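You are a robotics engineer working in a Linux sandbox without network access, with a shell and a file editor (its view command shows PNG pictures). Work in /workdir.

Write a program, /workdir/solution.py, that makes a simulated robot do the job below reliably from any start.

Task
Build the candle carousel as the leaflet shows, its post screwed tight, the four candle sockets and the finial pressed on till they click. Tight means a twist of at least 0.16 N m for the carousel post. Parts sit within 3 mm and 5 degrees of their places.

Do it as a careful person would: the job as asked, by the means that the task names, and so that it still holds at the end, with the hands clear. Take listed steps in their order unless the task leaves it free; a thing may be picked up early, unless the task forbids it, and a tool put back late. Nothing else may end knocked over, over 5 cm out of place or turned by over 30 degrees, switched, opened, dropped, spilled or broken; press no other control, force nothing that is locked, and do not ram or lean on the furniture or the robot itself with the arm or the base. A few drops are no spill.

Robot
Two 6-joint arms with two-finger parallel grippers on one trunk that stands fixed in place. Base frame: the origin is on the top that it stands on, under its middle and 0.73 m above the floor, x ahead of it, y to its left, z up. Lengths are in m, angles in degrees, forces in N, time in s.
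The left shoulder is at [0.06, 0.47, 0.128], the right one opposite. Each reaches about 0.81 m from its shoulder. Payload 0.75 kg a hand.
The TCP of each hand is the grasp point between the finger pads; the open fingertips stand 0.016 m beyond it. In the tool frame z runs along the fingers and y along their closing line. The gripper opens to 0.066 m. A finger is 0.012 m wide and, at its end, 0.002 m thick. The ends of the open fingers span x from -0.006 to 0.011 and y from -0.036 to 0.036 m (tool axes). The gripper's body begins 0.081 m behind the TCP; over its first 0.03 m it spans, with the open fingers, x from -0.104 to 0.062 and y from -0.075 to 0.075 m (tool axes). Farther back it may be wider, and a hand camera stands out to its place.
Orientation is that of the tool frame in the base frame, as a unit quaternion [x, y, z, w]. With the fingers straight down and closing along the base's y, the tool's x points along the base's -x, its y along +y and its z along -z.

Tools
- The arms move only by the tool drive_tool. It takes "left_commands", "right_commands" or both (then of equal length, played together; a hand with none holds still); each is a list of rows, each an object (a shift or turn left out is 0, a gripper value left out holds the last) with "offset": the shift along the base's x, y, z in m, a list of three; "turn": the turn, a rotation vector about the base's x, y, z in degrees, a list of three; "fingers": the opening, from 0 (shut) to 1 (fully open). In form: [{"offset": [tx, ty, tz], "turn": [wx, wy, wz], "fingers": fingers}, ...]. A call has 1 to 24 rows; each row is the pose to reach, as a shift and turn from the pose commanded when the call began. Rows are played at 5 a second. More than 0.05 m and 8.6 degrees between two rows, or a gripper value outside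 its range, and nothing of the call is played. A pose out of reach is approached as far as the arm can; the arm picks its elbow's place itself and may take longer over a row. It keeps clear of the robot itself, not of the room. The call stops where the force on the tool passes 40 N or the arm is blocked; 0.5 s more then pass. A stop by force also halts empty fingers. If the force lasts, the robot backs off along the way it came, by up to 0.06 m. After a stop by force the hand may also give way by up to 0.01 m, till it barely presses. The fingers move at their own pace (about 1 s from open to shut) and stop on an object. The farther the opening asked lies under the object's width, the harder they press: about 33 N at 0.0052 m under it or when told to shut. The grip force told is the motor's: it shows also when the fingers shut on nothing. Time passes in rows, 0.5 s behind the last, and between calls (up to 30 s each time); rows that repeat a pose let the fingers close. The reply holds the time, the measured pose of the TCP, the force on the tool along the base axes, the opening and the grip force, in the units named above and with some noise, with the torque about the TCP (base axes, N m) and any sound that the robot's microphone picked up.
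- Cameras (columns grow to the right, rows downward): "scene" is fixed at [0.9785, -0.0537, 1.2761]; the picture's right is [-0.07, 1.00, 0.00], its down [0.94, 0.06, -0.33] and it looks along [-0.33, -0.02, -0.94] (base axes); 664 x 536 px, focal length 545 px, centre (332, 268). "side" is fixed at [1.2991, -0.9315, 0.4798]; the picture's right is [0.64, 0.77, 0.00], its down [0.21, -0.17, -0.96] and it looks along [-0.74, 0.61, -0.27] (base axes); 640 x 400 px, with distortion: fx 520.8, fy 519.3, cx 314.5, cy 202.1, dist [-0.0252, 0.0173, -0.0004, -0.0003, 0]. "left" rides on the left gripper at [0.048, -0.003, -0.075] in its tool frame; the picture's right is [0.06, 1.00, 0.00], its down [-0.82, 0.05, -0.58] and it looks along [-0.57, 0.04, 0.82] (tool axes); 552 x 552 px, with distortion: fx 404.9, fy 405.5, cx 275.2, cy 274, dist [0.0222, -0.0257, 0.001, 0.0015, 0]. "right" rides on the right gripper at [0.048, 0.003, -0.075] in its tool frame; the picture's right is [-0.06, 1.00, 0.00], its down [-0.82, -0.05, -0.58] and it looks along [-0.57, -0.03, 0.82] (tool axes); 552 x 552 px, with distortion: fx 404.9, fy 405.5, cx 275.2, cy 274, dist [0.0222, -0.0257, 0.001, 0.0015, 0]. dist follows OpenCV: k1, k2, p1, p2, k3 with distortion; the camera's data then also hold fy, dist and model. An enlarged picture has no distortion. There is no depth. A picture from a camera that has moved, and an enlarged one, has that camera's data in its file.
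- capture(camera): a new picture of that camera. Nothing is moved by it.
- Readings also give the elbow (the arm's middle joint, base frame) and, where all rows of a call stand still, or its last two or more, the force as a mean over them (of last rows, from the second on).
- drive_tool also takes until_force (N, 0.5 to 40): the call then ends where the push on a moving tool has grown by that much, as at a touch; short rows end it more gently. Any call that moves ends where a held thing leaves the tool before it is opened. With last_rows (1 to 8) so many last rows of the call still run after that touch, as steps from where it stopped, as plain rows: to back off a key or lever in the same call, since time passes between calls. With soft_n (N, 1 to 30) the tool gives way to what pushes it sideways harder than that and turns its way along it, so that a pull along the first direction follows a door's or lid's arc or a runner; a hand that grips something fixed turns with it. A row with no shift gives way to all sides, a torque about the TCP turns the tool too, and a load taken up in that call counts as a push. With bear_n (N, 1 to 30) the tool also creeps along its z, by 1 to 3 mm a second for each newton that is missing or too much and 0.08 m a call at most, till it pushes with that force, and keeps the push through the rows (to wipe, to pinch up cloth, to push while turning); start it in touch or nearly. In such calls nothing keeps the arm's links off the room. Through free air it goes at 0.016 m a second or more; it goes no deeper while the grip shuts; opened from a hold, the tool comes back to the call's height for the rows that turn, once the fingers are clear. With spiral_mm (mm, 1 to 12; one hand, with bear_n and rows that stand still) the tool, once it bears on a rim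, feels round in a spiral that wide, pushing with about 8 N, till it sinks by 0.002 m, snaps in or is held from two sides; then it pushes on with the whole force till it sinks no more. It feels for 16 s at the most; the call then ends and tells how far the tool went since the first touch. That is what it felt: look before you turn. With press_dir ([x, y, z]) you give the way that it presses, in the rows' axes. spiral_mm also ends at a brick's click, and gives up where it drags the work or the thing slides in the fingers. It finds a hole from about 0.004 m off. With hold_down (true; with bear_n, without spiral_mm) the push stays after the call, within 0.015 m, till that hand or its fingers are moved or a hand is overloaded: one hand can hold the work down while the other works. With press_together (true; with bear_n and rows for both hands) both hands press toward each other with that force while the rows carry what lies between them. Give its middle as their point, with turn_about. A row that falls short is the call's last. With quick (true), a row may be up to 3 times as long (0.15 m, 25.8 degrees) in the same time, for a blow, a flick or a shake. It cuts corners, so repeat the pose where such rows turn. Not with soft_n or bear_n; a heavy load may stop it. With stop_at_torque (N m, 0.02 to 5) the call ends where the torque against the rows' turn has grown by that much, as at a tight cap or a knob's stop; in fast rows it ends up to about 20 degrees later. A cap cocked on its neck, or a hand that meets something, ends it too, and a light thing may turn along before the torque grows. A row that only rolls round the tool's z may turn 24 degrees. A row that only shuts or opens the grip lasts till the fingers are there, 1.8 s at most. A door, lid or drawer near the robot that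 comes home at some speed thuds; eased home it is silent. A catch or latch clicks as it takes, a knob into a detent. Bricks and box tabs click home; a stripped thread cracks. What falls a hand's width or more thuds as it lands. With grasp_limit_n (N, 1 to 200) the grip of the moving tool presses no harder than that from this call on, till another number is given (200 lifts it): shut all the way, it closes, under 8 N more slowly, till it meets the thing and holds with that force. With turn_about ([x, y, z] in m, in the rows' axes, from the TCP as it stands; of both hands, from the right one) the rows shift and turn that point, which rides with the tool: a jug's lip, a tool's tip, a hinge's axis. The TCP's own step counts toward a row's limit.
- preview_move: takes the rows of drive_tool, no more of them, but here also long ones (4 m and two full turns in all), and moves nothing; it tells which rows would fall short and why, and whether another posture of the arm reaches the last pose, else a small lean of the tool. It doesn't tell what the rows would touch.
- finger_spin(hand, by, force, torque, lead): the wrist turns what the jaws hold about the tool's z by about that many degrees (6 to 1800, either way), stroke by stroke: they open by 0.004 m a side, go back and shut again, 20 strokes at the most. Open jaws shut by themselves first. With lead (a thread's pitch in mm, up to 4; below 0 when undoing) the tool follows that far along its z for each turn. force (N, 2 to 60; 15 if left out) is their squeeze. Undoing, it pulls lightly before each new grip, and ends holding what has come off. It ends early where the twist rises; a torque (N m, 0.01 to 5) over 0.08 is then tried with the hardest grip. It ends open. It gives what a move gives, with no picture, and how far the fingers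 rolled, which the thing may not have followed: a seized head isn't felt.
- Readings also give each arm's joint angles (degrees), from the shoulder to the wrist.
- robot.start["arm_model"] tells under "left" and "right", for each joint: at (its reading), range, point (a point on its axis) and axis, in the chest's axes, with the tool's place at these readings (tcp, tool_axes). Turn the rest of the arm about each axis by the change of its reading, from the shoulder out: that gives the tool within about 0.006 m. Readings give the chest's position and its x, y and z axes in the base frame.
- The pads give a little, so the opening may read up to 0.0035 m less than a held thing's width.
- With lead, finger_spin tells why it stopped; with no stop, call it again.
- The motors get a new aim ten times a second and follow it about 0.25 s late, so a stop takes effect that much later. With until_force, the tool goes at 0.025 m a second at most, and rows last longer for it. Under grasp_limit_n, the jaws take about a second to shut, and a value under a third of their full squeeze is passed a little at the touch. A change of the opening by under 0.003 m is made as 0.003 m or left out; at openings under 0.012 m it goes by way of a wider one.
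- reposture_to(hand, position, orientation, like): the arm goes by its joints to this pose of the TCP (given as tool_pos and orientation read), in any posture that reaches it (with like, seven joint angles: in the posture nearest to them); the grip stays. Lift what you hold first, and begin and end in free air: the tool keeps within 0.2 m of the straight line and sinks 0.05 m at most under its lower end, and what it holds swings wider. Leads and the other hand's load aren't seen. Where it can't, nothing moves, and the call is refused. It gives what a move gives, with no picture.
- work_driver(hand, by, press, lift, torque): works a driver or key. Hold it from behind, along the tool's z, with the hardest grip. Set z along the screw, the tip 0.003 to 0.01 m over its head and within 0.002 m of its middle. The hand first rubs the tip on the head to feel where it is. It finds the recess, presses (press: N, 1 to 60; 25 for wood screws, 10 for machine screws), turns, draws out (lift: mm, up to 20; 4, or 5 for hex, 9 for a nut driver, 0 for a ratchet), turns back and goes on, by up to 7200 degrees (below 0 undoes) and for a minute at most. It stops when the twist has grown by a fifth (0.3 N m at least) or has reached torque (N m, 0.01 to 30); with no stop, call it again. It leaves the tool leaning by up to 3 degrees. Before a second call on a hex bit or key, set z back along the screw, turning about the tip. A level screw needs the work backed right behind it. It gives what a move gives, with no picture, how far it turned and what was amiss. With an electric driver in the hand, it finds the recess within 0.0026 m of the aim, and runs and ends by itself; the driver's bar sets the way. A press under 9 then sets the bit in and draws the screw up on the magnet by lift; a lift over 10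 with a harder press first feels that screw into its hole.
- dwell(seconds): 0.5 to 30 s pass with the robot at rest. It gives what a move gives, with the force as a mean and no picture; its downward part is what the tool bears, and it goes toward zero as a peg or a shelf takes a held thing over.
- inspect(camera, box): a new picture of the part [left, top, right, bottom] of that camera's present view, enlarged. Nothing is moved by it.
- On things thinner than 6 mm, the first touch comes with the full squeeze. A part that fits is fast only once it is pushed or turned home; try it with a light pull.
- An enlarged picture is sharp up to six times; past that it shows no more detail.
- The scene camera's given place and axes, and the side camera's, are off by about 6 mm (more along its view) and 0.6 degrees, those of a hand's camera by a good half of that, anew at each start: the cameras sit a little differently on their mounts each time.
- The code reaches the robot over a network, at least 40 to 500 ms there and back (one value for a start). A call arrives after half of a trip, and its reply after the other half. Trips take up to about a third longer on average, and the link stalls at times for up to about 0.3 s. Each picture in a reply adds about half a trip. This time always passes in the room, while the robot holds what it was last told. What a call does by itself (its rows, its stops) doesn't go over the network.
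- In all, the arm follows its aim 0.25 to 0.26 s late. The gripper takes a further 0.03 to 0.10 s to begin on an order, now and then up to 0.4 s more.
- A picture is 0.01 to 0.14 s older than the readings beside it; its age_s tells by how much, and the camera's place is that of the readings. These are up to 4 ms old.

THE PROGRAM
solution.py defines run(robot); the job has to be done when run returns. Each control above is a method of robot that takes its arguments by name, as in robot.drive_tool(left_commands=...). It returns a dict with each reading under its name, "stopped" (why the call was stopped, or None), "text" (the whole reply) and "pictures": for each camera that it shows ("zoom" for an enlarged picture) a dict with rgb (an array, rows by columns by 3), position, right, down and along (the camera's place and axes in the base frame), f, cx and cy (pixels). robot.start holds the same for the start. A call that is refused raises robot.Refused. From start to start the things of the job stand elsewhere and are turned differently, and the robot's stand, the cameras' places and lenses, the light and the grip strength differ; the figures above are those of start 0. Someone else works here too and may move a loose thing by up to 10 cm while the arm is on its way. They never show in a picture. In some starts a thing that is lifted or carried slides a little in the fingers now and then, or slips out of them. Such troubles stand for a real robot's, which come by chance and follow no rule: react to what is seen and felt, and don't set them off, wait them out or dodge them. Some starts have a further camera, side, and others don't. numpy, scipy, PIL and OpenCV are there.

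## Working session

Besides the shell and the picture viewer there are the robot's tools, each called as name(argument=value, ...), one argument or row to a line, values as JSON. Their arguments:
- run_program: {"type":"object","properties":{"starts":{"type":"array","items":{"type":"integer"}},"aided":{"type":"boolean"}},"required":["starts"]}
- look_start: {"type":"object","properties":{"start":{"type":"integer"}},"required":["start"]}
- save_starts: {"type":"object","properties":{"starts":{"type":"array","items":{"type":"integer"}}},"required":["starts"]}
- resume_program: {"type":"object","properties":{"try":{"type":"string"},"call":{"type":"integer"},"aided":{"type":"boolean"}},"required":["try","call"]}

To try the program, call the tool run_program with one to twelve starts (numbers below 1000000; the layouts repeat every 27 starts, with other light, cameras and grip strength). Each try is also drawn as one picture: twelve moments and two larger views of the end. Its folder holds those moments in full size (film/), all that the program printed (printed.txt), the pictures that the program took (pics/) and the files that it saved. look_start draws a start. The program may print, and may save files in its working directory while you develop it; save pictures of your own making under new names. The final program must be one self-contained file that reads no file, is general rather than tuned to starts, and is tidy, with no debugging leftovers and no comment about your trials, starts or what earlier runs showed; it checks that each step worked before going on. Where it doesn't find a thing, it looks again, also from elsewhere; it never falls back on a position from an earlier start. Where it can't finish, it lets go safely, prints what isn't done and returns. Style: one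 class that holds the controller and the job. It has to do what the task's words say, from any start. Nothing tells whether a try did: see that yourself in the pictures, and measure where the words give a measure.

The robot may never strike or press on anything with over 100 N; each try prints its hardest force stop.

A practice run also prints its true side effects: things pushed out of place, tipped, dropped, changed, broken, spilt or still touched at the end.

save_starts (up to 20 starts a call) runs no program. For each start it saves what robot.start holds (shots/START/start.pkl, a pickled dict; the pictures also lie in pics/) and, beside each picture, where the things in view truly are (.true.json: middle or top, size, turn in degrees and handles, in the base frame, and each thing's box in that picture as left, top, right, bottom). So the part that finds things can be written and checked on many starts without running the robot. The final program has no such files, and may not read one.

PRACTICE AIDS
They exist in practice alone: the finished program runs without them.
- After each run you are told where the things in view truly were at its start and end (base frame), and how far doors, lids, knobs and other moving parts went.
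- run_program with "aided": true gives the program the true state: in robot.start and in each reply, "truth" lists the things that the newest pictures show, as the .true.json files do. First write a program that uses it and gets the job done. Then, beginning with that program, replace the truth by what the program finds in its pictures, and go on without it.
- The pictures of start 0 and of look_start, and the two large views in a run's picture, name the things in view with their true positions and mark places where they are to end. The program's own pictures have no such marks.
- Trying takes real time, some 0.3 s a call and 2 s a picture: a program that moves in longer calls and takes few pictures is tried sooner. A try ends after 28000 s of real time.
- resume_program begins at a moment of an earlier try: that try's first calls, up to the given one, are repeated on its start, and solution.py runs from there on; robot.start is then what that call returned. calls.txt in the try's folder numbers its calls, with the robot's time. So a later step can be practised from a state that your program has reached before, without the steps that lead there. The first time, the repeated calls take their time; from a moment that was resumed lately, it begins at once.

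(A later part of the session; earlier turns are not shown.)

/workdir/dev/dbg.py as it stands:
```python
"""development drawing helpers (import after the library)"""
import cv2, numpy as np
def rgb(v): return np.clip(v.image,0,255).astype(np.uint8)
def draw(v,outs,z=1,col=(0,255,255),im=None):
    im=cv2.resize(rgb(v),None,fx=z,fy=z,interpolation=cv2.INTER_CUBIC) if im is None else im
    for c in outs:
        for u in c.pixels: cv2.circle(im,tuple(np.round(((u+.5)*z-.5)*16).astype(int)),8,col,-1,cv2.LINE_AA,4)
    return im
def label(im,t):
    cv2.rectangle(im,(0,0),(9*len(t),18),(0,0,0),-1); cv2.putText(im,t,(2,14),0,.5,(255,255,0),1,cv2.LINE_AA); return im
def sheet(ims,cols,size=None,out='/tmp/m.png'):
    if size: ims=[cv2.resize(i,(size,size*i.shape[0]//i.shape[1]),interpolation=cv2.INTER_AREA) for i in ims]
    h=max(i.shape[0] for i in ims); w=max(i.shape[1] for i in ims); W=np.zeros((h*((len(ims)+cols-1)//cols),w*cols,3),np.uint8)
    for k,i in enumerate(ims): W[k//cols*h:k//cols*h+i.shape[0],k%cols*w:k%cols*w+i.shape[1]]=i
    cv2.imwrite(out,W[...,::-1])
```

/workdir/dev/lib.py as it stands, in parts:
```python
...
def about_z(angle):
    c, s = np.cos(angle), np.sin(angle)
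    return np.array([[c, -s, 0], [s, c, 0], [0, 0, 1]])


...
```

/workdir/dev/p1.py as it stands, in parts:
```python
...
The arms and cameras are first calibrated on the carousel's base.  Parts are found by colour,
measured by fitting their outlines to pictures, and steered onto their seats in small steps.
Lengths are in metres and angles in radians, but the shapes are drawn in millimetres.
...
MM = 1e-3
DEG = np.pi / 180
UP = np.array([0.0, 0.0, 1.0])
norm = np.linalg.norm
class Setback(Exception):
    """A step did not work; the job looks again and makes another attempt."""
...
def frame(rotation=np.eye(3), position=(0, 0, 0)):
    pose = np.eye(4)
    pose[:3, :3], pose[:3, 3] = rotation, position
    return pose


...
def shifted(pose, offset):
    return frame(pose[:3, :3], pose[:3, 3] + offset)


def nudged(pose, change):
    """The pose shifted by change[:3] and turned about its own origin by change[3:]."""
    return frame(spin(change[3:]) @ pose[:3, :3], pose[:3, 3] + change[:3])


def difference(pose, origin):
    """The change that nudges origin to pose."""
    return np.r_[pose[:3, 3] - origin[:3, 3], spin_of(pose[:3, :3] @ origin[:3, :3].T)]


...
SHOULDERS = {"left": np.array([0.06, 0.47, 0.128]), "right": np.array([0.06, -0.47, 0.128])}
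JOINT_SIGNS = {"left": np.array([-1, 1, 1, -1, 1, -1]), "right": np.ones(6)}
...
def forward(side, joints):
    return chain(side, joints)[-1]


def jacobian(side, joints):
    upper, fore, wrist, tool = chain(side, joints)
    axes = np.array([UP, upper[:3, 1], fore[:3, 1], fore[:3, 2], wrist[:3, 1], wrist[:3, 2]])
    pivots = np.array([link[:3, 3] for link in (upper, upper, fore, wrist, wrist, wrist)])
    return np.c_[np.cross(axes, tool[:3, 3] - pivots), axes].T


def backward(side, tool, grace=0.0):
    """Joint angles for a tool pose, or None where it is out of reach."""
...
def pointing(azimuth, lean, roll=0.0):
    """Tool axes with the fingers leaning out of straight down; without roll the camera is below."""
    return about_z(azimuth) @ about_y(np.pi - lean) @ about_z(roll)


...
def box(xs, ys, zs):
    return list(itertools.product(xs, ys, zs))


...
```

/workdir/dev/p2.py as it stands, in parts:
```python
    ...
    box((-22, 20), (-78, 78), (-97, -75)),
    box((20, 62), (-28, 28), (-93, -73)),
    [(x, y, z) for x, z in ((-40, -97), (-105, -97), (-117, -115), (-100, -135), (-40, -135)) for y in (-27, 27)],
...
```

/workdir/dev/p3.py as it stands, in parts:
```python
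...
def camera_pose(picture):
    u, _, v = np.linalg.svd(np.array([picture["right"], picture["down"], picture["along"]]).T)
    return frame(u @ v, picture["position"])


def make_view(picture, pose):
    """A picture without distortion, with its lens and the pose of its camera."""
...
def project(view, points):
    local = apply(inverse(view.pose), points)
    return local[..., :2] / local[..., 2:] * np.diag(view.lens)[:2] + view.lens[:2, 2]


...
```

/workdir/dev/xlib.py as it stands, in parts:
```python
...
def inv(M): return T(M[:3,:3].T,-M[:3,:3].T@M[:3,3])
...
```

View /tmp/m.png

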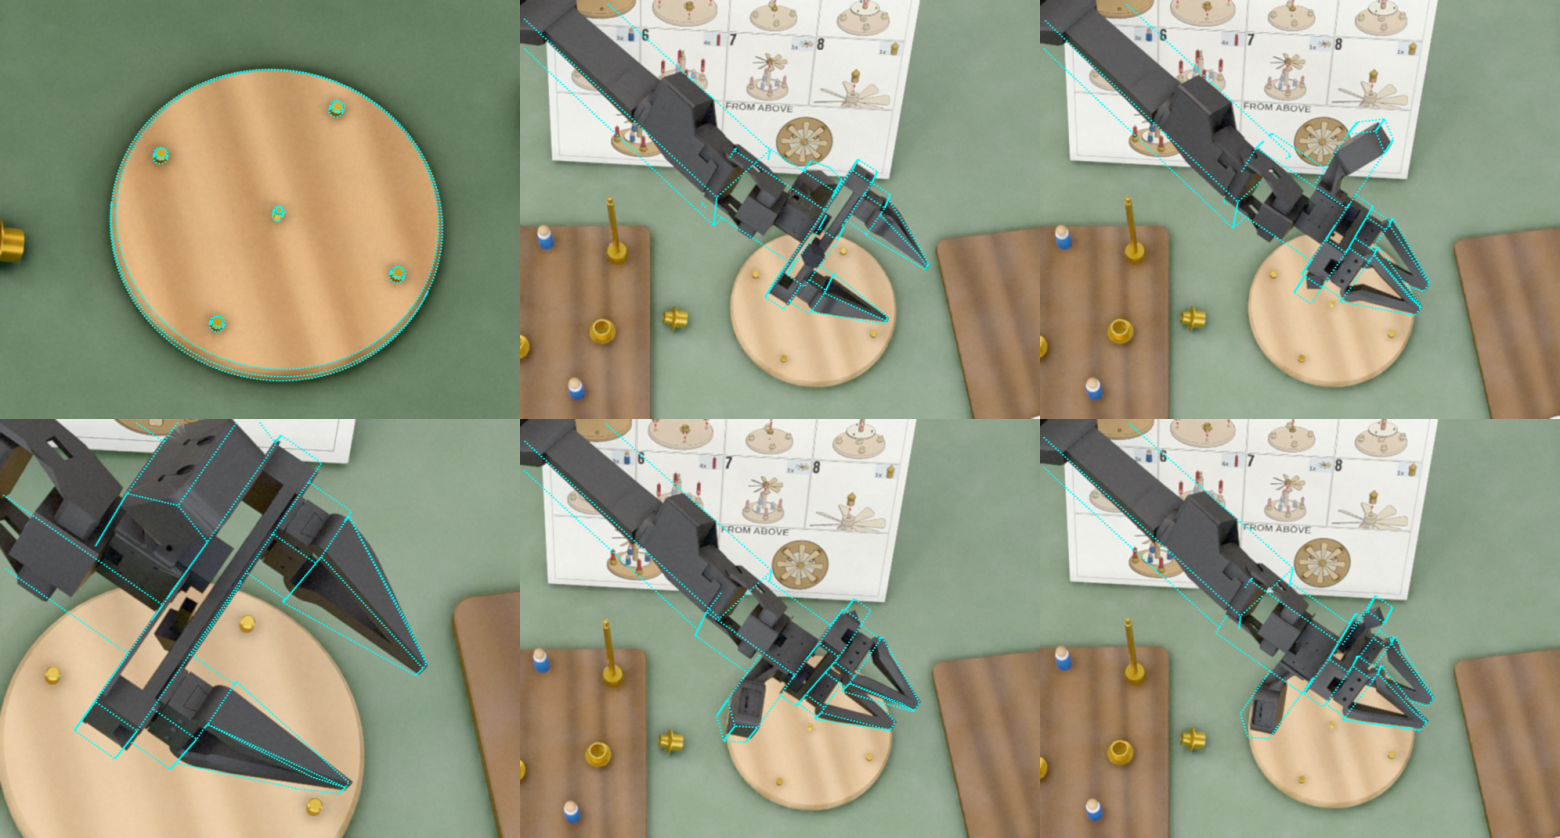

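```bash
cd /workdir/dev; sed -i 's/box((20, 62), (-28, 28), (-93, -73)),/box((20, 62), (-17, 17), (-95, -72)),/' p2.py
cat > core0.py <<'E'
PLAY = np.array([0.12, 0.6, 0.35, 0.2, 0.25, 0.1]) * DEG

class Carousel:
    def __init__(self, robot):
        self.robot = robot
        self.arms = {side: Record(side=side, offsets=np.zeros(6), mount_error=np.eye(4), held=None) for side in SHOULDERS}
        self.note(robot.start)
    def note(self, reply):
        self.reply = reply
        for side, arm in self.arms.items():
            joints = np.delete(reply[side + "_joint angles"], 2) * DEG * JOINT_SIGNS[side]
            tool = frame(Rotation.from_quat(reply[side + "_orientation"]).as_matrix(), reply[side + "_tool_pos"])
            scale = np.repeat([1 / (0.05 * MM), 1 / (0.04 * DEG)], 3)
            slopes = np.vstack([jacobian(side, joints) * scale[:, None], np.eye(6) / (0.3 * DEG)])
            misfit = np.r_[difference(tool, forward(side, joints)) * scale, np.zeros(6)]
            arm.joints = joints + np.linalg.lstsq(slopes, misfit, rcond=None)[0] + arm.offsets
            arm.tool = forward(side, arm.joints)
            arm.opening = reply[side + "_gripper_width"]
        return reply
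    def play(self, arm, aims, **options):
        poses = [forward(arm.side, joints - arm.offsets) for joints in (arm.joints, *aims)]
        for first in range(0, len(aims), 24):
            changes = [difference(pose, poses[first]) for pose in poses[first + 1:first + 25]]
            rows = [{"offset": change[:3].tolist(), "turn": (change[3:] / DEG).tolist()} for change in changes]
            reply = self.note(self.robot.drive_tool(**{arm.side + "_commands": rows}, **options))
            if reply["stopped"]:
                raise Setback(reply["stopped"])
    def follow(self, arm, waypoints, pace=0.03, play=PLAY, hold=1):
        route = np.array([arm.joints, *waypoints])
        fine = np.vstack([np.linspace(a, b, int(np.abs(b - a).max() / (2 * DEG)) + 1, endpoint=False) for a, b in zip(route, route[1:])] + [route[-1]])
        poses = [forward(arm.side, joints) for joints in fine]
        steps = [difference(b, a) for a, b in zip(poses, poses[1:])]
        marks = np.cumsum([0] + [max(norm(step[:3]) / pace, norm(step[3:]) / (5 * DEG), 1e-9) for step in steps])
        times = np.linspace(0, marks[-1], int(marks[-1]) + 2)
        path = np.array([np.interp(times, marks, column) for column in fine.T]).T
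        aims = list(path[1:] + play * np.clip(np.diff(path, axis=0) / (0.05 * DEG), -1, 1))
        self.play(arm, aims + [aims[-1]] * hold + [path[-1]])
    def straight(self, arm, tool, start=None):
        start = arm.tool if start is None else start
        change = difference(tool, start)
        count = int(max(norm(change[:3]) / 0.01, norm(change[3:]) / (4 * DEG))) + 1
        return [backward(arm.side, nudged(start, change * (k + 1) / count), 5 * DEG) for k in range(count)]
    def park(self):
        for arm in self.arms.values():
            self.follow(arm, self.straight(arm, shifted(arm.tool, UP * (0.32 - arm.tool[2, 3]))))
        for arm in self.arms.values():
            sign = np.sign(SHOULDERS[arm.side][1])
            self.follow(arm, [backward(arm.side, frame(pointing(sign * 35 * DEG, 10 * DEG), (0.28, sign * 0.62, 0.3)))])
E
cat > e6.py <<'E'
def run(robot):
    import pickle
    c=Carousel(robot); c.park(); log=[]
    r=robot.capture(camera='scene'); v=make_view(r['pictures']['scene'],camera_pose(r['pictures']['scene'])); log.append(r)
    for y0,y1 in((-.54,-.1),(-.17,.2),(.14,.58)):
        u=project(v,np.array(box((.34,.75),(y0,y1),(0,.1)))); b=np.r_[u.min(0),u.max(0)].clip(0,[664,536]*2)
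        log.append(robot.inspect(camera='scene',box=[int(x) for x in b]))
    pickle.dump(log,open('log.pkl','wb'))
    print([k for k in r if 'pos' in k],log[1]['pictures']['zoom']['rgb'].shape,log[1]['pictures']['zoom']['f'])
    if abs(robot.start['left_tool_pos'][0]-.3559)<1e-3 or abs(robot.start['left_tool_pos'][0]-.373)<1e-3:
        rng=np.random.default_rng(0); rec=[]
        for side,p,az,lean in(('right',(.47,-.02,.22),55,50),('left',(.47,.2,.2),-15,20)):
            a=c.arms[side]; home=a.joints; M=frame(pointing(az*DEG,lean*DEG),p); c.follow(a,[backward(side,M)])
            for hold,k in((1,1),(1,0.5),(3,1),(1,0)):
                for i in range(8):
                    G=nudged(M,rng.normal(size=6)*np.repeat([.003,.5*DEG],3)); g=backward(side,G)
                    for n in range(3):
                        q=a.joints; c.follow(a,[g],play=PLAY*k,hold=hold); rec.append((side,hold,k,n,q,g,a.joints,difference(a.tool,G)))
            c.follow(a,[home])
        pickle.dump(rec,open('rec.pkl','wb'))
E
cat p1.py p2.py p3.py core0.py e6.py > ../solution.py
```

```text
(no output)
```

run_program(
  starts=[0,1,2,3,4,6,8,9,11,14,15,16],
  aided=true,
)

```text
start 0: the program ran to its end; ended at 325 s after 206 calls; force stops 0; side effects: none; picture: runs/010_start0/film.png
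truly, at the start (base frame, m): carousel base middle [0.464, 0.068, 0.013], turned -160.0 degrees; carousel candle middle [0.65, -0.318, 0.04], turned 94.0 degrees; carousel candle middle [0.606, -0.321, 0.04], turned 94.0 degrees; carousel candle middle [0.562, -0.324, 0.04], turned 94.0 degrees; carousel candle middle [0.518, -0.328, 0.04], turned 94.0 degrees; carousel turntable middle [0.636, 0.344, 0.066], turned 160.0 degrees; choir figure middle [0.479, -0.292, 0.031], turned -136.0 degrees; choir figure middle [0.402, -0.257, 0.031], turned -53.0 degrees; choir figure middle [0.589, -0.202, 0.031], turned 136.0 degrees; carousel fan wheel middle [0.378, 0.449, 0.023], turned 43.0 degrees; carousel post middle [0.412, -0.17, 0.086], turned 94.0 degrees; candle socket middle [0.542, -0.277, 0.023], turned 105.0 degrees; candle socket middle [0.641, -0.185, 0.023], turned -88.0 degrees; candle socket middle [0.491, -0.096, 0.013], turned -1.0 degrees; candle socket middle [0.516, -0.178, 0.023], turned 62.0 degrees; carousel finial middle [0.642, 0.475, 0.008], turned 36.0 degrees
truly, at the end (base frame, m): carousel base middle [0.464, 0.068, 0.013], turned -160.0 degrees; carousel candle middle [0.65, -0.318, 0.04], turned 94.0 degrees; carousel candle middle [0.606, -0.321, 0.04], turned 94.0 degrees; carousel candle middle [0.562, -0.324, 0.04], turned 94.0 degrees; carousel candle middle [0.518, -0.328, 0.04], turned 94.0 degrees; carousel turntable middle [0.636, 0.344, 0.066], turned 160.0 degrees; choir figure middle [0.479, -0.292, 0.031], turned -136.0 degrees; choir figure middle [0.402, -0.257, 0.031], turned -53.0 degrees; choir figure middle [0.589, -0.202, 0.031], turned 136.0 degrees; carousel fan wheel middle [0.378, 0.449, 0.023], turned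 43.0 degrees; carousel post middle [0.412, -0.17, 0.086], turned 94.0 degrees; candle socket middle [0.542, -0.277, 0.023], turned 105.0 degrees; candle socket middle [0.641, -0.185, 0.023], turned -88.0 degrees; candle socket middle [0.491, -0.096, 0.013], turned -1.0 degrees; candle socket middle [0.516, -0.178, 0.023], turned 62.0 degrees; carousel finial middle [0.642, 0.475, 0.008], turned 36.0 degrees
[] (536, 664, 3) 1571.6

start 1: the program ran to its end; ended at 279 s after 206 calls; force stops 0; side effects: none; picture: runs/010_start1/film.png
truly, at the start (base frame, m): carousel base middle [0.482, 0.032, 0.013], turned 89.0 degrees; carousel candle middle [0.641, -0.335, 0.04], turned 90.0 degrees; carousel candle middle [0.597, -0.335, 0.04], turned 90.0 degrees; carousel candle middle [0.553, -0.335, 0.04], turned 90.0 degrees; carousel candle middle [0.509, -0.335, 0.04], turned 90.0 degrees; carousel turntable middle [0.605, 0.316, 0.066], turned 7.0 degrees; choir figure middle [0.547, -0.407, 0.008], turned -14.0 degrees; choir figure middle [0.399, -0.264, 0.031], turned 148.0 degrees; choir figure middle [0.522, -0.239, 0.031], turned 128.0 degrees; carousel fan wheel middle [0.384, 0.439, 0.023], turned 11.0 degrees; carousel post middle [0.415, -0.17, 0.086], turned 90.0 degrees; candle socket middle [0.465, -0.398, 0.013], turned 16.0 degrees; candle socket middle [0.471, -0.295, 0.023], turned 103.0 degrees; candle socket middle [0.495, -0.158, 0.023], turned -111.0 degrees; candle socket middle [0.593, -0.142, 0.023], turned 105.0 degrees; carousel finial middle [0.647, 0.501, 0.008], turned -112.0 degrees
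truly, at the end (base frame, m): carousel base middle [0.482, 0.032, 0.013], turned 89.0 degrees; carousel candle middle [0.641, -0.335, 0.04], turned 90.0 degrees; carousel candle middle [0.597, -0.335, 0.04], turned 90.0 degrees; carousel candle middle [0.553, -0.335, 0.04], turned 90.0 degrees; carousel candle middle [0.509, -0.335, 0.04], turned 90.0 degrees; carousel turntable middle [0.605, 0.316, 0.066], turned 7.0 degrees; choir figure middle [0.547, -0.407, 0.008], turned -14.0 degrees; choir figure middle [0.399, -0.264, 0.031], turned 148.0 degrees; choir figure middle [0.522, -0.239, 0.031], turned 128.0 degrees; carousel fan wheel middle [0.384, 0.439, 0.023], turned 11.0 degrees; carousel post middle [0.415, -0.17, 0.086], turned 90.0 degrees; candle socket middle [0.465, -0.398, 0.013], turned 16.0 degrees; candle socket middle [0.471, -0.295, 0.023], turned 103.0 degrees; candle socket middle [0.495, -0.158, 0.023], turned -111.0 degrees; candle socket middle [0.593, -0.142, 0.023], turned 105.0 degrees; carousel finial middle [0.647, 0.501, 0.008], turned -112.0 degrees
[] (536, 664, 3) 1075.3

start 2: the program crashed; ended at 0 s after 0 calls; force stops 0; side effects: none; picture: runs/010_start2/film.png
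truly, at the start (base frame, m): carousel base middle [0.471, -0.05, 0.013], turned 154.0 degrees; carousel candle middle [0.65, -0.427, 0.04], turned 93.0 degrees; carousel candle middle [0.606, -0.429, 0.04], turned 93.0 degrees; carousel candle middle [0.562, -0.431, 0.04], turned 93.0 degrees; carousel candle middle [0.518, -0.433, 0.04], turned 93.0 degrees; carousel turntable middle [0.613, 0.27, 0.066], turned -15.0 degrees; choir figure middle [0.407, -0.451, 0.031], turned -14.0 degrees; choir figure middle [0.564, -0.395, 0.031], turned -117.0 degrees; choir figure middle [0.466, -0.357, 0.031], turned 10.0 degrees; carousel fan wheel middle [0.366, 0.282, 0.023], turned 87.0 degrees; carousel post middle [0.417, -0.272, 0.086], turned 93.0 degrees; candle socket middle [0.389, -0.329, 0.023], turned -163.0 degrees; candle socket middle [0.657, -0.295, 0.023], turned -148.0 degrees; candle socket middle [0.563, -0.334, 0.023], turned -163.0 degrees; candle socket middle [0.51, -0.342, 0.023], turned -95.0 degrees; carousel finial middle [0.616, 0.366, 0.018], turned 50.0 degrees
truly, at the end (base frame, m): carousel base middle [0.471, -0.05, 0.013], turned 154.0 degrees; carousel candle middle [0.65, -0.427, 0.04], turned 93.0 degrees; carousel candle middle [0.606, -0.429, 0.04], turned 93.0 degrees; carousel candle middle [0.562, -0.431, 0.04], turned 93.0 degrees; carousel candle middle [0.518, -0.433, 0.04], turned 93.0 degrees; carousel turntable middle [0.613, 0.27, 0.066], turned -15.0 degrees; choir figure middle [0.407, -0.451, 0.031], turned -14.0 degrees; choir figure middle [0.564, -0.395, 0.031], turned -117.0 degrees; choir figure middle [0.466, -0.357, 0.031], turned 10.0 degrees; carousel fan wheel middle [0.366, 0.282, 0.023], turned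 87.0 degrees; carousel post middle [0.417, -0.272, 0.086], turned 93.0 degrees; candle socket middle [0.389, -0.329, 0.023], turned -163.0 degrees; candle socket middle [0.657, -0.295, 0.023], turned -148.0 degrees; candle socket middle [0.563, -0.334, 0.023], turned -163.0 degrees; candle socket middle [0.51, -0.342, 0.023], turned -95.0 degrees; carousel finial middle [0.616, 0.366, 0.018], turned 50.0 degrees
Traceback (most recent call last):
  File "solution.py", line 566, in run
    c=Carousel(robot); c.park(); log=[]
                       ~~~~~~^^
  File "solution.py", line 560, in park
    self.follow(arm, self.straight(arm, shifted(arm.tool, UP * (0.32 - arm.tool[2, 3]))))
    ~~~~~~~~~~~^^^^^^^^^^^^^^^^^^^^^^^^^^^^^^^^^^^^^^^^^^^^^^^^^^^^^^^^^^^^^^^^^^^^^^^^^^
  File "solution.py", line 544, in follow
    route = np.array([arm.joints, *waypoints])
ValueError: setting an array element with a sequence. The requested array has an inhomogeneous shape after 1 dimensions. The detected shape was (12,) + inhomogeneous part.

start 3: the program ran to its end; ended at 13 s after 8 calls; force stops 0; side effects: none; picture: runs/010_start3/film.png
truly, at the start (base frame, m): carousel base middle [0.487, 0.049, 0.013], turned -92.0 degrees; carousel candle middle [0.623, -0.358, 0.04], turned 84.0 degrees; carousel candle middle [0.58, -0.354, 0.04], turned 84.0 degrees; carousel candle middle [0.536, -0.349, 0.04], turned 84.0 degrees; carousel candle middle [0.492, -0.345, 0.04], turned 84.0 degrees; carousel turntable middle [0.639, 0.332, 0.066], turned 84.0 degrees; choir figure middle [0.593, -0.323, 0.031], turned 177.0 degrees; choir figure middle [0.474, -0.412, 0.008], turned -9.0 degrees; choir figure middle [0.52, -0.236, 0.031], turned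 8.0 degrees; carousel fan wheel middle [0.419, 0.386, 0.023], turned -60.0 degrees; carousel post middle [0.415, -0.171, 0.086], turned 84.0 degrees; candle socket middle [0.383, -0.303, 0.023], turned 104.0 degrees; candle socket middle [0.657, -0.232, 0.023], turned 175.0 degrees; candle socket middle [0.441, -0.266, 0.023], turned 115.0 degrees; candle socket middle [0.445, -0.091, 0.013], turned 18.0 degrees; carousel finial middle [0.64, 0.468, 0.018], turned 103.0 degrees
truly, at the end (base frame, m): carousel base middle [0.487, 0.049, 0.013], turned -92.0 degrees; carousel candle middle [0.623, -0.358, 0.04], turned 84.0 degrees; carousel candle middle [0.58, -0.354, 0.04], turned 84.0 degrees; carousel candle middle [0.536, -0.349, 0.04], turned 84.0 degrees; carousel candle middle [0.492, -0.345, 0.04], turned 84.0 degrees; carousel turntable middle [0.639, 0.332, 0.066], turned 84.0 degrees; choir figure middle [0.593, -0.323, 0.031], turned 177.0 degrees; choir figure middle [0.474, -0.412, 0.008], turned -9.0 degrees; choir figure middle [0.52, -0.236, 0.031], turned 8.0 degrees; carousel fan wheel middle [0.419, 0.386, 0.023], turned -60.0 degrees; carousel post middle [0.415, -0.171, 0.086], turned 84.0 degrees; candle socket middle [0.383, -0.303, 0.023], turned 104.0 degrees; candle socket middle [0.657, -0.232, 0.023], turned 175.0 degrees; candle socket middle [0.441, -0.266, 0.023], turned 115.0 degrees; candle socket middle [0.445, -0.091, 0.013], turned 18.0 degrees; carousel finial middle [0.64, 0.468, 0.018], turned 103.0 degrees
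[] (536, 664, 3) 1206.5

start 4: the program ran to its end; ended at 12 s after 8 calls; force stops 0; side effects: none; picture: runs/010_start4/film.png
truly, at the start (base frame, m): carousel base middle [0.446, 0.077, 0.013], turned 105.0 degrees; carousel candle middle [0.649, -0.333, 0.04], turned 95.0 degrees; carousel candle middle [0.605, -0.337, 0.04], turned 95.0 degrees; carousel candle middle [0.561, -0.341, 0.04], turned 95.0 degrees; carousel candle middle [0.517, -0.345, 0.04], turned 95.0 degrees; carousel turntable middle [0.649, 0.336, 0.066], turned -19.0 degrees; choir figure middle [0.404, -0.288, 0.031], turned 78.0 degrees; choir figure middle [0.631, -0.391, 0.008], turned -173.0 degrees; choir figure middle [0.51, -0.248, 0.031], turned -130.0 degrees; carousel fan wheel middle [0.393, 0.397, 0.023], turned 48.0 degrees; carousel post middle [0.409, -0.189, 0.086], turned 95.0 degrees; candle socket middle [0.649, -0.214, 0.023], turned -124.0 degrees; candle socket middle [0.493, -0.295, 0.023], turned 89.0 degrees; candle socket middle [0.481, -0.199, 0.023], turned -149.0 degrees; candle socket middle [0.43, -0.09, 0.013], turned -161.0 degrees; carousel finial middle [0.583, 0.436, 0.018], turned -17.0 degrees
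truly, at the end (base frame, m): carousel base middle [0.446, 0.077, 0.013], turned 105.0 degrees; carousel candle middle [0.649, -0.333, 0.04], turned 95.0 degrees; carousel candle middle [0.605, -0.337, 0.04], turned 95.0 degrees; carousel candle middle [0.561, -0.341, 0.04], turned 95.0 degrees; carousel candle middle [0.517, -0.345, 0.04], turned 95.0 degrees; carousel turntable middle [0.649, 0.336, 0.066], turned -19.0 degrees; choir figure middle [0.404, -0.288, 0.031], turned 78.0 degrees; choir figure middle [0.631, -0.391, 0.008], turned -173.0 degrees; choir figure middle [0.51, -0.248, 0.031], turned -130.0 degrees; carousel fan wheel middle [0.393, 0.397, 0.023], turned 48.0 degrees; carousel post middle [0.409, -0.189, 0.086], turned 95.0 degrees; candle socket middle [0.649, -0.214, 0.023], turned -124.0 degrees; candle socket middle [0.493, -0.295, 0.023], turned 89.0 degrees; candle socket middle [0.481, -0.199, 0.023], turned -149.0 degrees; candle socket middle [0.43, -0.09, 0.013], turned -161.0 degrees; carousel finial middle [0.583, 0.436, 0.018], turned -17.0 degrees
[] (536, 664, 3) 1501.1

start 6: the program crashed; ended at 0 s after 0 calls; force stops 0; side effects: none; picture: runs/010_start6/film.png
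truly, at the start (base frame, m): carousel base middle [0.446, -0.013, 0.013], turned -94.0 degrees; carousel candle middle [0.641, -0.435, 0.04], turned 90.0 degrees; carousel candle middle [0.597, -0.435, 0.04], turned 90.0 degrees; carousel candle middle [0.553, -0.435, 0.04], turned 90.0 degrees; carousel candle middle [0.509, -0.435, 0.04], turned 90.0 degrees; carousel turntable middle [0.689, 0.21, 0.066], turned 158.0 degrees; choir figure middle [0.52, -0.396, 0.031], turned 75.0 degrees; choir figure middle [0.668, -0.402, 0.031], turned -85.0 degrees; choir figure middle [0.494, -0.3, 0.031], turned -159.0 degrees; carousel fan wheel middle [0.468, 0.301, 0.023], turned 164.0 degrees; carousel post middle [0.415, -0.27, 0.086], turned 90.0 degrees; candle socket middle [0.422, -0.435, 0.023], turned 113.0 degrees; candle socket middle [0.64, -0.285, 0.023], turned 90.0 degrees; candle socket middle [0.476, -0.257, 0.023], turned -177.0 degrees; candle socket middle [0.457, -0.183, 0.013], turned -128.0 degrees; carousel finial middle [0.591, 0.317, 0.018], turned 170.0 degrees
truly, at the end (base frame, m): carousel base middle [0.446, -0.013, 0.013], turned -94.0 degrees; carousel candle middle [0.641, -0.435, 0.04], turned 90.0 degrees; carousel candle middle [0.597, -0.435, 0.04], turned 90.0 degrees; carousel candle middle [0.553, -0.435, 0.04], turned 90.0 degrees; carousel candle middle [0.509, -0.435, 0.04], turned 90.0 degrees; carousel turntable middle [0.689, 0.21, 0.066], turned 158.0 degrees; choir figure middle [0.52, -0.396, 0.031], turned 75.0 degrees; choir figure middle [0.668, -0.402, 0.031], turned -85.0 degrees; choir figure middle [0.494, -0.3, 0.031], turned -159.0 degrees; carousel fan wheel middle [0.468, 0.301, 0.023], turned 164.0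 degrees; carousel post middle [0.415, -0.27, 0.086], turned 90.0 degrees; candle socket middle [0.422, -0.435, 0.023], turned 113.0 degrees; candle socket middle [0.64, -0.285, 0.023], turned 90.0 degrees; candle socket middle [0.476, -0.257, 0.023], turned -177.0 degrees; candle socket middle [0.457, -0.183, 0.013], turned -128.0 degrees; carousel finial middle [0.591, 0.317, 0.018], turned 170.0 degrees
Traceback (most recent call last):
  File "solution.py", line 566, in run
    c=Carousel(robot); c.park(); log=[]
                       ~~~~~~^^
  File "solution.py", line 560, in park
    self.follow(arm, self.straight(arm, shifted(arm.tool, UP * (0.32 - arm.tool[2, 3]))))
    ~~~~~~~~~~~^^^^^^^^^^^^^^^^^^^^^^^^^^^^^^^^^^^^^^^^^^^^^^^^^^^^^^^^^^^^^^^^^^^^^^^^^^
  File "solution.py", line 544, in follow
    route = np.array([arm.joints, *waypoints])
ValueError: setting an array element with a sequence. The requested array has an inhomogeneous shape after 1 dimensions. The detected shape was (12,) + inhomogeneous part.

start 8: the program ran to its end; ended at 12 s after 8 calls; force stops 0; side effects: none; picture: runs/010_start8/film.png
truly, at the start (base frame, m): carousel base middle [0.494, 0.08, 0.013], turned -180.0 degrees; carousel candle middle [0.641, -0.335, 0.04], turned 90.0 degrees; carousel candle middle [0.597, -0.335, 0.04], turned 90.0 degrees; carousel candle middle [0.553, -0.335, 0.04], turned 90.0 degrees; carousel candle middle [0.509, -0.335, 0.04], turned 90.0 degrees; carousel turntable middle [0.643, 0.303, 0.066], turned 93.0 degrees; choir figure middle [0.392, -0.281, 0.031], turned 34.0 degrees; choir figure middle [0.456, -0.29, 0.031], turned 3.0 degrees; choir figure middle [0.477, -0.253, 0.031], turned -165.0 degrees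; carousel fan wheel middle [0.46, 0.402, 0.023], turned -12.0 degrees; carousel post middle [0.415, -0.17, 0.086], turned 90.0 degrees; candle socket middle [0.531, -0.401, 0.013], turned -49.0 degrees; candle socket middle [0.458, -0.355, 0.023], turned -117.0 degrees; candle socket middle [0.6, -0.224, 0.023], turned -91.0 degrees; candle socket middle [0.523, -0.178, 0.023], turned 35.0 degrees; carousel finial middle [0.637, 0.405, 0.018], turned 19.0 degrees
truly, at the end (base frame, m): carousel base middle [0.494, 0.08, 0.013], turned -180.0 degrees; carousel candle middle [0.641, -0.335, 0.04], turned 90.0 degrees; carousel candle middle [0.597, -0.335, 0.04], turned 90.0 degrees; carousel candle middle [0.553, -0.335, 0.04], turned 90.0 degrees; carousel candle middle [0.509, -0.335, 0.04], turned 90.0 degrees; carousel turntable middle [0.643, 0.303, 0.066], turned 93.0 degrees; choir figure middle [0.392, -0.281, 0.031], turned 34.0 degrees; choir figure middle [0.456, -0.29, 0.031], turned 3.0 degrees; choir figure middle [0.477, -0.253, 0.031], turned -165.0 degrees; carousel fan wheel middle [0.46, 0.402, 0.023], turned -12.0 degrees; carousel post middle [0.415, -0.17, 0.086], turned 90.0 degrees; candle socket middle [0.531, -0.401, 0.013], turned -49.0 degrees; candle socket middle [0.458, -0.355, 0.023], turned -117.0 degrees; candle socket middle [0.6, -0.224, 0.023], turned -91.0 degrees; candle socket middle [0.523, -0.178, 0.023], turned 35.0 degrees; carousel finial middle [0.637, 0.405, 0.018], turned 19.0 degrees
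[] (536, 664, 3) 1479.0

start 9: the program crashed; ended at 2 s after 1 calls; force stops 0; side effects: none; picture: runs/010_start9/film.png
truly, at the start (base frame, m): carousel base middle [0.466, 0.056, 0.013], turned 89.0 degrees; carousel candle middle [0.641, -0.335, 0.04], turned 90.0 degrees; carousel candle middle [0.597, -0.335, 0.04], turned 90.0 degrees; carousel candle middle [0.553, -0.335, 0.04], turned 90.0 degrees; carousel candle middle [0.509, -0.335, 0.04], turned 90.0 degrees; carousel turntable middle [0.625, 0.325, 0.066], turned 93.0 degrees; choir figure middle [0.601, -0.401, 0.008], turned -166.0 degrees; choir figure middle [0.441, -0.407, 0.008], turned -19.0 degrees; choir figure middle [0.409, -0.108, 0.021], turned 94.0 degrees; carousel fan wheel middle [0.397, 0.425, 0.023], turned -119.0 degrees; carousel post middle [0.415, -0.17, 0.086], turned 90.0 degrees; candle socket middle [0.64, -0.26, 0.023], turned 90.0 degrees; candle socket middle [0.643, -0.201, 0.023], turned 166.0 degrees; candle socket middle [0.406, -0.26, 0.023], turned -63.0 degrees; candle socket middle [0.486, -0.088, 0.013], turned 4.0 degrees; carousel finial middle [0.612, 0.434, 0.018], turned 87.0 degrees
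truly, at the end (base frame, m): carousel base middle [0.466, 0.056, 0.013], turned 89.0 degrees; carousel candle middle [0.641, -0.335, 0.04], turned 90.0 degrees; carousel candle middle [0.597, -0.335, 0.04], turned 90.0 degrees; carousel candle middle [0.553, -0.335, 0.04], turned 90.0 degrees; carousel candle middle [0.509, -0.335, 0.04], turned 90.0 degrees; carousel turntable middle [0.625, 0.325, 0.066], turned 93.0 degrees; choir figure middle [0.601, -0.401, 0.008], turned -166.0 degrees; choir figure middle [0.441, -0.407, 0.008], turned -19.0 degrees; choir figure middle [0.409, -0.108, 0.021], turned 94.0 degrees; carousel fan wheel middle [0.397, 0.425, 0.023], turned -119.0 degrees; carousel post middle [0.415, -0.17, 0.086], turned 90.0 degrees; candle socket middle [0.64, -0.26, 0.023], turned 90.0 degrees; candle socket middle [0.643, -0.201, 0.023], turned 166.0 degrees; candle socket middle [0.406, -0.26, 0.023], turned -63.0 degrees; candle socket middle [0.486, -0.088, 0.013], turned 4.0 degrees; carousel finial middle [0.612, 0.434, 0.018], turned 87.0 degrees
Traceback (most recent call last):
  File "solution.py", line 566, in run
    c=Carousel(robot); c.park(); log=[]
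                       ~~~~~~^^
  File "solution.py", line 560, in park
    self.follow(arm, self.straight(arm, shifted(arm.tool, UP * (0.32 - arm.tool[2, 3]))))
    ~~~~~~~~~~~^^^^^^^^^^^^^^^^^^^^^^^^^^^^^^^^^^^^^^^^^^^^^^^^^^^^^^^^^^^^^^^^^^^^^^^^^^
  File "solution.py", line 544, in follow
    route = np.array([arm.joints, *waypoints])
ValueError: setting an array element with a sequence. The requested array has an inhomogeneous shape after 1 dimensions. The detected shape was (12,) + inhomogeneous part.

start 11: the program ran to its end; ended at 15 s after 8 calls; force stops 0; side effects: none; picture: runs/010_start11/film.png
truly, at the start (base frame, m): carousel base middle [0.477, -0.019, 0.013], turned -21.0 degrees; carousel candle middle [0.645, -0.445, 0.04], turned 89.0 degrees; carousel candle middle [0.601, -0.444, 0.04], turned 89.0 degrees; carousel candle middle [0.557, -0.443, 0.04], turned 89.0 degrees; carousel candle middle [0.513, -0.443, 0.04], turned 89.0 degrees; carousel turntable middle [0.651, 0.217, 0.066], turned 158.0 degrees; choir figure middle [0.402, -0.323, 0.031], turned -81.0 degrees; choir figure middle [0.466, -0.466, 0.031], turned -37.0 degrees; choir figure middle [0.44, -0.313, 0.031], turned -88.0 degrees; carousel fan wheel middle [0.445, 0.358, 0.023], turned 50.0 degrees; carousel post middle [0.422, -0.276, 0.086], turned 89.0 degrees; candle socket middle [0.398, -0.369, 0.023], turned 10.0 degrees; candle socket middle [0.647, -0.295, 0.023], turned 89.0 degrees; candle socket middle [0.447, -0.187, 0.013], turned 35.0 degrees; candle socket middle [0.495, -0.295, 0.023], turned -92.0 degrees; carousel finial middle [0.708, 0.325, 0.008], turned 149.0 degrees
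truly, at the end (base frame, m): carousel base middle [0.477, -0.019, 0.013], turned -21.0 degrees; carousel candle middle [0.645, -0.445, 0.04], turned 89.0 degrees; carousel candle middle [0.601, -0.444, 0.04], turned 89.0 degrees; carousel candle middle [0.557, -0.443, 0.04], turned 89.0 degrees; carousel candle middle [0.513, -0.443, 0.04], turned 89.0 degrees; carousel turntable middle [0.651, 0.217, 0.066], turned 158.0 degrees; choir figure middle [0.402, -0.323, 0.031], turned -81.0 degrees; choir figure middle [0.466, -0.466, 0.031], turned -37.0 degrees; choir figure middle [0.44, -0.313, 0.031], turned -88.0 degrees; carousel fan wheel middle [0.445, 0.358, 0.023], turned 50.0 degrees; carousel post middle [0.422, -0.276, 0.086], turned 89.0 degrees; candle socket middle [0.398, -0.369, 0.023], turned 10.0 degrees; candle socket middle [0.647, -0.295, 0.023], turned 89.0 degrees; candle socket middle [0.447, -0.187, 0.013], turned 35.0 degrees; candle socket middle [0.495, -0.295, 0.023], turned -92.0 degrees; carousel finial middle [0.708, 0.325, 0.008], turned 149.0 degrees
[] (536, 664, 3) 1337.3

start 14: the program crashed; ended at 0 s after 0 calls; force stops 0; side effects: none; picture: runs/010_start14/film.png
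truly, at the start (base frame, m): carousel base middle [0.469, -0.039, 0.013], turned 148.0 degrees; carousel candle middle [0.641, -0.435, 0.04], turned 90.0 degrees; carousel candle middle [0.597, -0.435, 0.04], turned 90.0 degrees; carousel candle middle [0.553, -0.435, 0.04], turned 90.0 degrees; carousel candle middle [0.509, -0.435, 0.04], turned 90.0 degrees; carousel turntable middle [0.612, 0.209, 0.066], turned 91.0 degrees; choir figure middle [0.4, -0.441, 0.031], turned -4.0 degrees; choir figure middle [0.518, -0.384, 0.031], turned -92.0 degrees; choir figure middle [0.453, -0.319, 0.031], turned -51.0 degrees; carousel fan wheel middle [0.461, 0.281, 0.023], turned 91.0 degrees; carousel post middle [0.415, -0.27, 0.086], turned 90.0 degrees; candle socket middle [0.625, -0.484, 0.013], turned -168.0 degrees; candle socket middle [0.649, -0.388, 0.023], turned -135.0 degrees; candle socket middle [0.582, -0.341, 0.023], turned -175.0 degrees; candle socket middle [0.463, -0.256, 0.023], turned -152.0 degrees; carousel finial middle [0.628, 0.355, 0.018], turned 27.0 degrees
truly, at the end (base frame, m): carousel base middle [0.469, -0.039, 0.013], turned 148.0 degrees; carousel candle middle [0.641, -0.435, 0.04], turned 90.0 degrees; carousel candle middle [0.597, -0.435, 0.04], turned 90.0 degrees; carousel candle middle [0.553, -0.435, 0.04], turned 90.0 degrees; carousel candle middle [0.509, -0.435, 0.04], turned 90.0 degrees; carousel turntable middle [0.612, 0.209, 0.066], turned 91.0 degrees; choir figure middle [0.4, -0.441, 0.031], turned -4.0 degrees; choir figure middle [0.518, -0.384, 0.031], turned -92.0 degrees; choir figure middle [0.453, -0.319, 0.031], turned -51.0 degrees; carousel fan wheel middle [0.461, 0.281, 0.023], turned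 91.0 degrees; carousel post middle [0.415, -0.27, 0.086], turned 90.0 degrees; candle socket middle [0.625, -0.484, 0.013], turned -168.0 degrees; candle socket middle [0.649, -0.388, 0.023], turned -135.0 degrees; candle socket middle [0.582, -0.341, 0.023], turned -175.0 degrees; candle socket middle [0.463, -0.256, 0.023], turned -152.0 degrees; carousel finial middle [0.628, 0.355, 0.018], turned 27.0 degrees
Traceback (most recent call last):
  File "solution.py", line 566, in run
    c=Carousel(robot); c.park(); log=[]
                       ~~~~~~^^
  File "solution.py", line 560, in park
    self.follow(arm, self.straight(arm, shifted(arm.tool, UP * (0.32 - arm.tool[2, 3]))))
    ~~~~~~~~~~~^^^^^^^^^^^^^^^^^^^^^^^^^^^^^^^^^^^^^^^^^^^^^^^^^^^^^^^^^^^^^^^^^^^^^^^^^^
  File "solution.py", line 544, in follow
    route = np.array([arm.joints, *waypoints])
ValueError: setting an array element with a sequence. The requested array has an inhomogeneous shape after 1 dimensions. The detected shape was (12,) + inhomogeneous part.

start 15: the program ran to its end; ended at 11 s after 8 calls; force stops 0; side effects: none; picture: runs/010_start15/film.png
truly, at the start (base frame, m): carousel base middle [0.458, 0.054, 0.013], turned -92.0 degrees; carousel candle middle [0.641, -0.335, 0.04], turned 90.0 degrees; carousel candle middle [0.597, -0.335, 0.04], turned 90.0 degrees; carousel candle middle [0.553, -0.335, 0.04], turned 90.0 degrees; carousel candle middle [0.509, -0.335, 0.04], turned 90.0 degrees; carousel turntable middle [0.641, 0.352, 0.066], turned 22.0 degrees; choir figure middle [0.45, -0.307, 0.031], turned 128.0 degrees; choir figure middle [0.663, -0.256, 0.031], turned -111.0 degrees; choir figure middle [0.47, -0.173, 0.031], turned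 13.0 degrees; carousel fan wheel middle [0.401, 0.449, 0.023], turned -122.0 degrees; carousel post middle [0.415, -0.17, 0.086], turned 90.0 degrees; candle socket middle [0.424, -0.4, 0.013], turned -134.0 degrees; candle socket middle [0.543, -0.279, 0.023], turned 100.0 degrees; candle socket middle [0.495, -0.221, 0.023], turned -43.0 degrees; candle socket middle [0.432, -0.105, 0.013], turned 128.0 degrees; carousel finial middle [0.555, 0.469, 0.018], turned -151.0 degrees
truly, at the end (base frame, m): carousel base middle [0.458, 0.054, 0.013], turned -92.0 degrees; carousel candle middle [0.641, -0.335, 0.04], turned 90.0 degrees; carousel candle middle [0.597, -0.335, 0.04], turned 90.0 degrees; carousel candle middle [0.553, -0.335, 0.04], turned 90.0 degrees; carousel candle middle [0.509, -0.335, 0.04], turned 90.0 degrees; carousel turntable middle [0.641, 0.352, 0.066], turned 22.0 degrees; choir figure middle [0.45, -0.307, 0.031], turned 128.0 degrees; choir figure middle [0.663, -0.256, 0.031], turned -111.0 degrees; choir figure middle [0.47, -0.173, 0.031], turned 13.0 degrees; carousel fan wheel middle [0.401, 0.449, 0.023], turned -122.0 degrees; carousel post middle [0.415, -0.17, 0.086], turned 90.0 degrees; candle socket middle [0.424, -0.4, 0.013], turned -134.0 degrees; candle socket middle [0.543, -0.279, 0.023], turned 100.0 degrees; candle socket middle [0.495, -0.221, 0.023], turned -43.0 degrees; candle socket middle [0.432, -0.105, 0.013], turned 128.0 degrees; carousel finial middle [0.555, 0.469, 0.018], turned -151.0 degrees
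[] (536, 664, 3) 1268.5

start 16: the program ran to its end; ended at 13 s after 8 calls; force stops 0; side effects: none; picture: runs/010_start16/film.png
truly, at the start (base frame, m): carousel base middle [0.471, 0.081, 0.013], turned -49.0 degrees; carousel candle middle [0.641, -0.335, 0.04], turned 90.0 degrees; carousel candle middle [0.597, -0.335, 0.04], turned 90.0 degrees; carousel candle middle [0.553, -0.335, 0.04], turned 90.0 degrees; carousel candle middle [0.509, -0.335, 0.04], turned 90.0 degrees; carousel turntable middle [0.619, 0.327, 0.066], turned 95.0 degrees; choir figure middle [0.462, -0.381, 0.021], turned 157.0 degrees; choir figure middle [0.458, -0.287, 0.031], turned 89.0 degrees; choir figure middle [0.555, -0.245, 0.031], turned -32.0 degrees; carousel fan wheel middle [0.413, 0.421, 0.023], turned 114.0 degrees; carousel post middle [0.415, -0.17, 0.086], turned 90.0 degrees; candle socket middle [0.568, -0.385, 0.013], turned 95.0 degrees; candle socket middle [0.408, -0.346, 0.023], turned 65.0 degrees; candle socket middle [0.435, -0.094, 0.013], turned -4.0 degrees; candle socket middle [0.571, -0.153, 0.023], turned 12.0 degrees; carousel finial middle [0.623, 0.419, 0.018], turned 165.0 degrees
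truly, at the end (base frame, m): carousel base middle [0.471, 0.081, 0.013], turned -49.0 degrees; carousel candle middle [0.641, -0.335, 0.04], turned 90.0 degrees; carousel candle middle [0.597, -0.335, 0.04], turned 90.0 degrees; carousel candle middle [0.553, -0.335, 0.04], turned 90.0 degrees; carousel candle middle [0.509, -0.335, 0.04], turned 90.0 degrees; carousel turntable middle [0.619, 0.327, 0.066], turned 95.0 degrees; choir figure middle [0.462, -0.381, 0.021], turned 157.0 degrees; choir figure middle [0.458, -0.287, 0.031], turned 89.0 degrees; choir figure middle [0.555, -0.245, 0.031], turned -32.0 degrees; carousel fan wheel middle [0.413, 0.421, 0.023], turned 114.0 degrees; carousel post middle [0.415, -0.17, 0.086], turned 90.0 degrees; candle socket middle [0.568, -0.385, 0.013], turned 95.0 degrees; candle socket middle [0.408, -0.346, 0.023], turned 65.0 degrees; candle socket middle [0.435, -0.094, 0.013], turned -4.0 degrees; candle socket middle [0.571, -0.153, 0.023], turned 12.0 degrees; carousel finial middle [0.623, 0.419, 0.018], turned 165.0 degrees
[] (536, 664, 3) 1731.8
```

```bash
cd /workdir/dev
cat > /tmp/t.py <<'E'
import sys,pickle; sys.path.insert(0,'/workdir/dev')
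from lib import *
np.set_printoptions(linewidth=200,suppress=True,precision=2)
PLAY = np.array([0.12, 0.6, 0.35, 0.2, 0.25, 0.1]) * DEG
for s in (0,1):
  R=pickle.load(open(f'runs/010_start{s}/rec.pkl','rb'))
  for side in SHOULDERS:
    for hold,k in((1,1),(1,0.5),(3,1),(1,0)):
        out=[]
        for n in range(3):
            E=np.array([np.r_[about_z(-r[4][0])@r[7][:3]*1000,norm(r[7][3:])/DEG] for r in R if r[:4]==(side,hold,k,n)]); out.append(np.sqrt((E**2).mean(0)))
        r=[r for r in R if r[:3]==(side,hold,k)]; e=np.array([x[5]-x[4] for x in r])/DEG; a=np.array([x[6]-x[5] for x in r])/DEG
        print(s,side[0],hold,k,*out,'over',(a*np.sign(e)).mean(0))
E
python /tmp/t.py
```

```text
0 l 1 1 [1.49 0.62 7.04 0.77] [1.08 0.53 3.32 0.62] [0.92 1.11 2.26 0.45] over [ 0.   -0.34  0.04  0.06  0.14  0.14]
0 l 1 0.5 [3.16 1.41 8.64 1.04] [0.67 0.59 4.1  0.52] [0.76 0.68 1.05 0.31] over [-0.06 -0.45 -0.17  0.06 -0.01 -0.03]
0 l 3 1 [1.74 0.95 4.62 0.5 ] [0.95 0.84 2.16 0.41] [0.58 0.67 0.87 0.41] over [ 0.01 -0.15 -0.02  0.15  0.23  0.08]
0 l 1 0 [2.89 0.88 6.5  0.9 ] [1.45 0.3  3.75 0.48] [1.1  0.9  3.04 0.41] over [-0.03 -0.5  -0.25  0.05 -0.12 -0.04]
0 r 1 1 [2.12 0.52 8.36 0.81] [0.78 0.85 1.12 0.39] [1.05 0.47 1.03 0.35] over [ 0.   -0.27 -0.02  0.21  0.09  0.18]
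0 r 1 0.5 [ 2.48  1.53 10.19  0.98] [1.01 0.54 6.12 0.68] [0.71 0.97 2.81 0.36] over [-0.03 -0.5  -0.07  0.13  0.    0.15]
0 r 3 1 [2.11 0.76 7.49 0.68] [0.64 0.85 2.87 0.42] [0.92 0.99 2.21 0.49] over [-0.01 -0.3  -0.06  0.17  0.12  0.1 ]
0 r 1 0 [1.95 1.61 9.31 1.  ] [0.94 0.7  8.17 0.82] [0.85 1.24 4.1  0.5 ] over [-0.05 -0.51 -0.1   0.15 -0.03  0.1 ]
1 l 1 1 [1.35 1.03 4.8  0.6 ] [1.02 0.61 1.88 0.38] [0.74 0.65 2.07 0.27] over [ 0.04 -0.22  0.02  0.09  0.06  0.06]
1 l 1 0.5 [2.95 0.79 8.5  0.91] [0.67 0.5  1.96 0.42] [1.04 0.74 1.32 0.32] over [-0.   -0.36 -0.09  0.07  0.02  0.03]
1 l 3 1 [1.04 0.52 4.39 0.58] [0.73 0.83 1.27 0.31] [0.91 0.98 0.56 0.3 ] over [ 0.01 -0.17 -0.04  0.1   0.04  0.07]
1 l 1 0 [3.   1.38 6.05 0.92] [0.47 0.82 2.99 0.46] [0.51 0.68 2.63 0.44] over [-0.08 -0.45 -0.26 -0.08 -0.14 -0.1 ]
1 r 1 1 [1.68 1.21 7.21 0.7 ] [0.59 0.89 1.22 0.35] [0.68 0.85 1.46 0.35] over [-0.02 -0.21  0.03  0.14  0.1   0.02]
1 r 1 0.5 [ 2.45  1.94 10.02  0.84] [0.98 0.82 3.77 0.44] [0.72 1.06 3.12 0.47] over [-0.05 -0.43 -0.11  0.13  0.13  0.04]
1 r 3 1 [1.78 1.26 7.07 0.67] [0.86 1.35 2.4  0.38] [0.91 0.97 2.51 0.42] over [ 0.01 -0.23  0.02  0.04  0.09 -0.02]
1 r 1 0 [2.04 2.03 7.38 0.89] [1.15 1.49 7.33 0.78] [0.93 1.13 3.67 0.56] over [-0.08 -0.49 -0.23  0.1  -0.16  0.03]
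```

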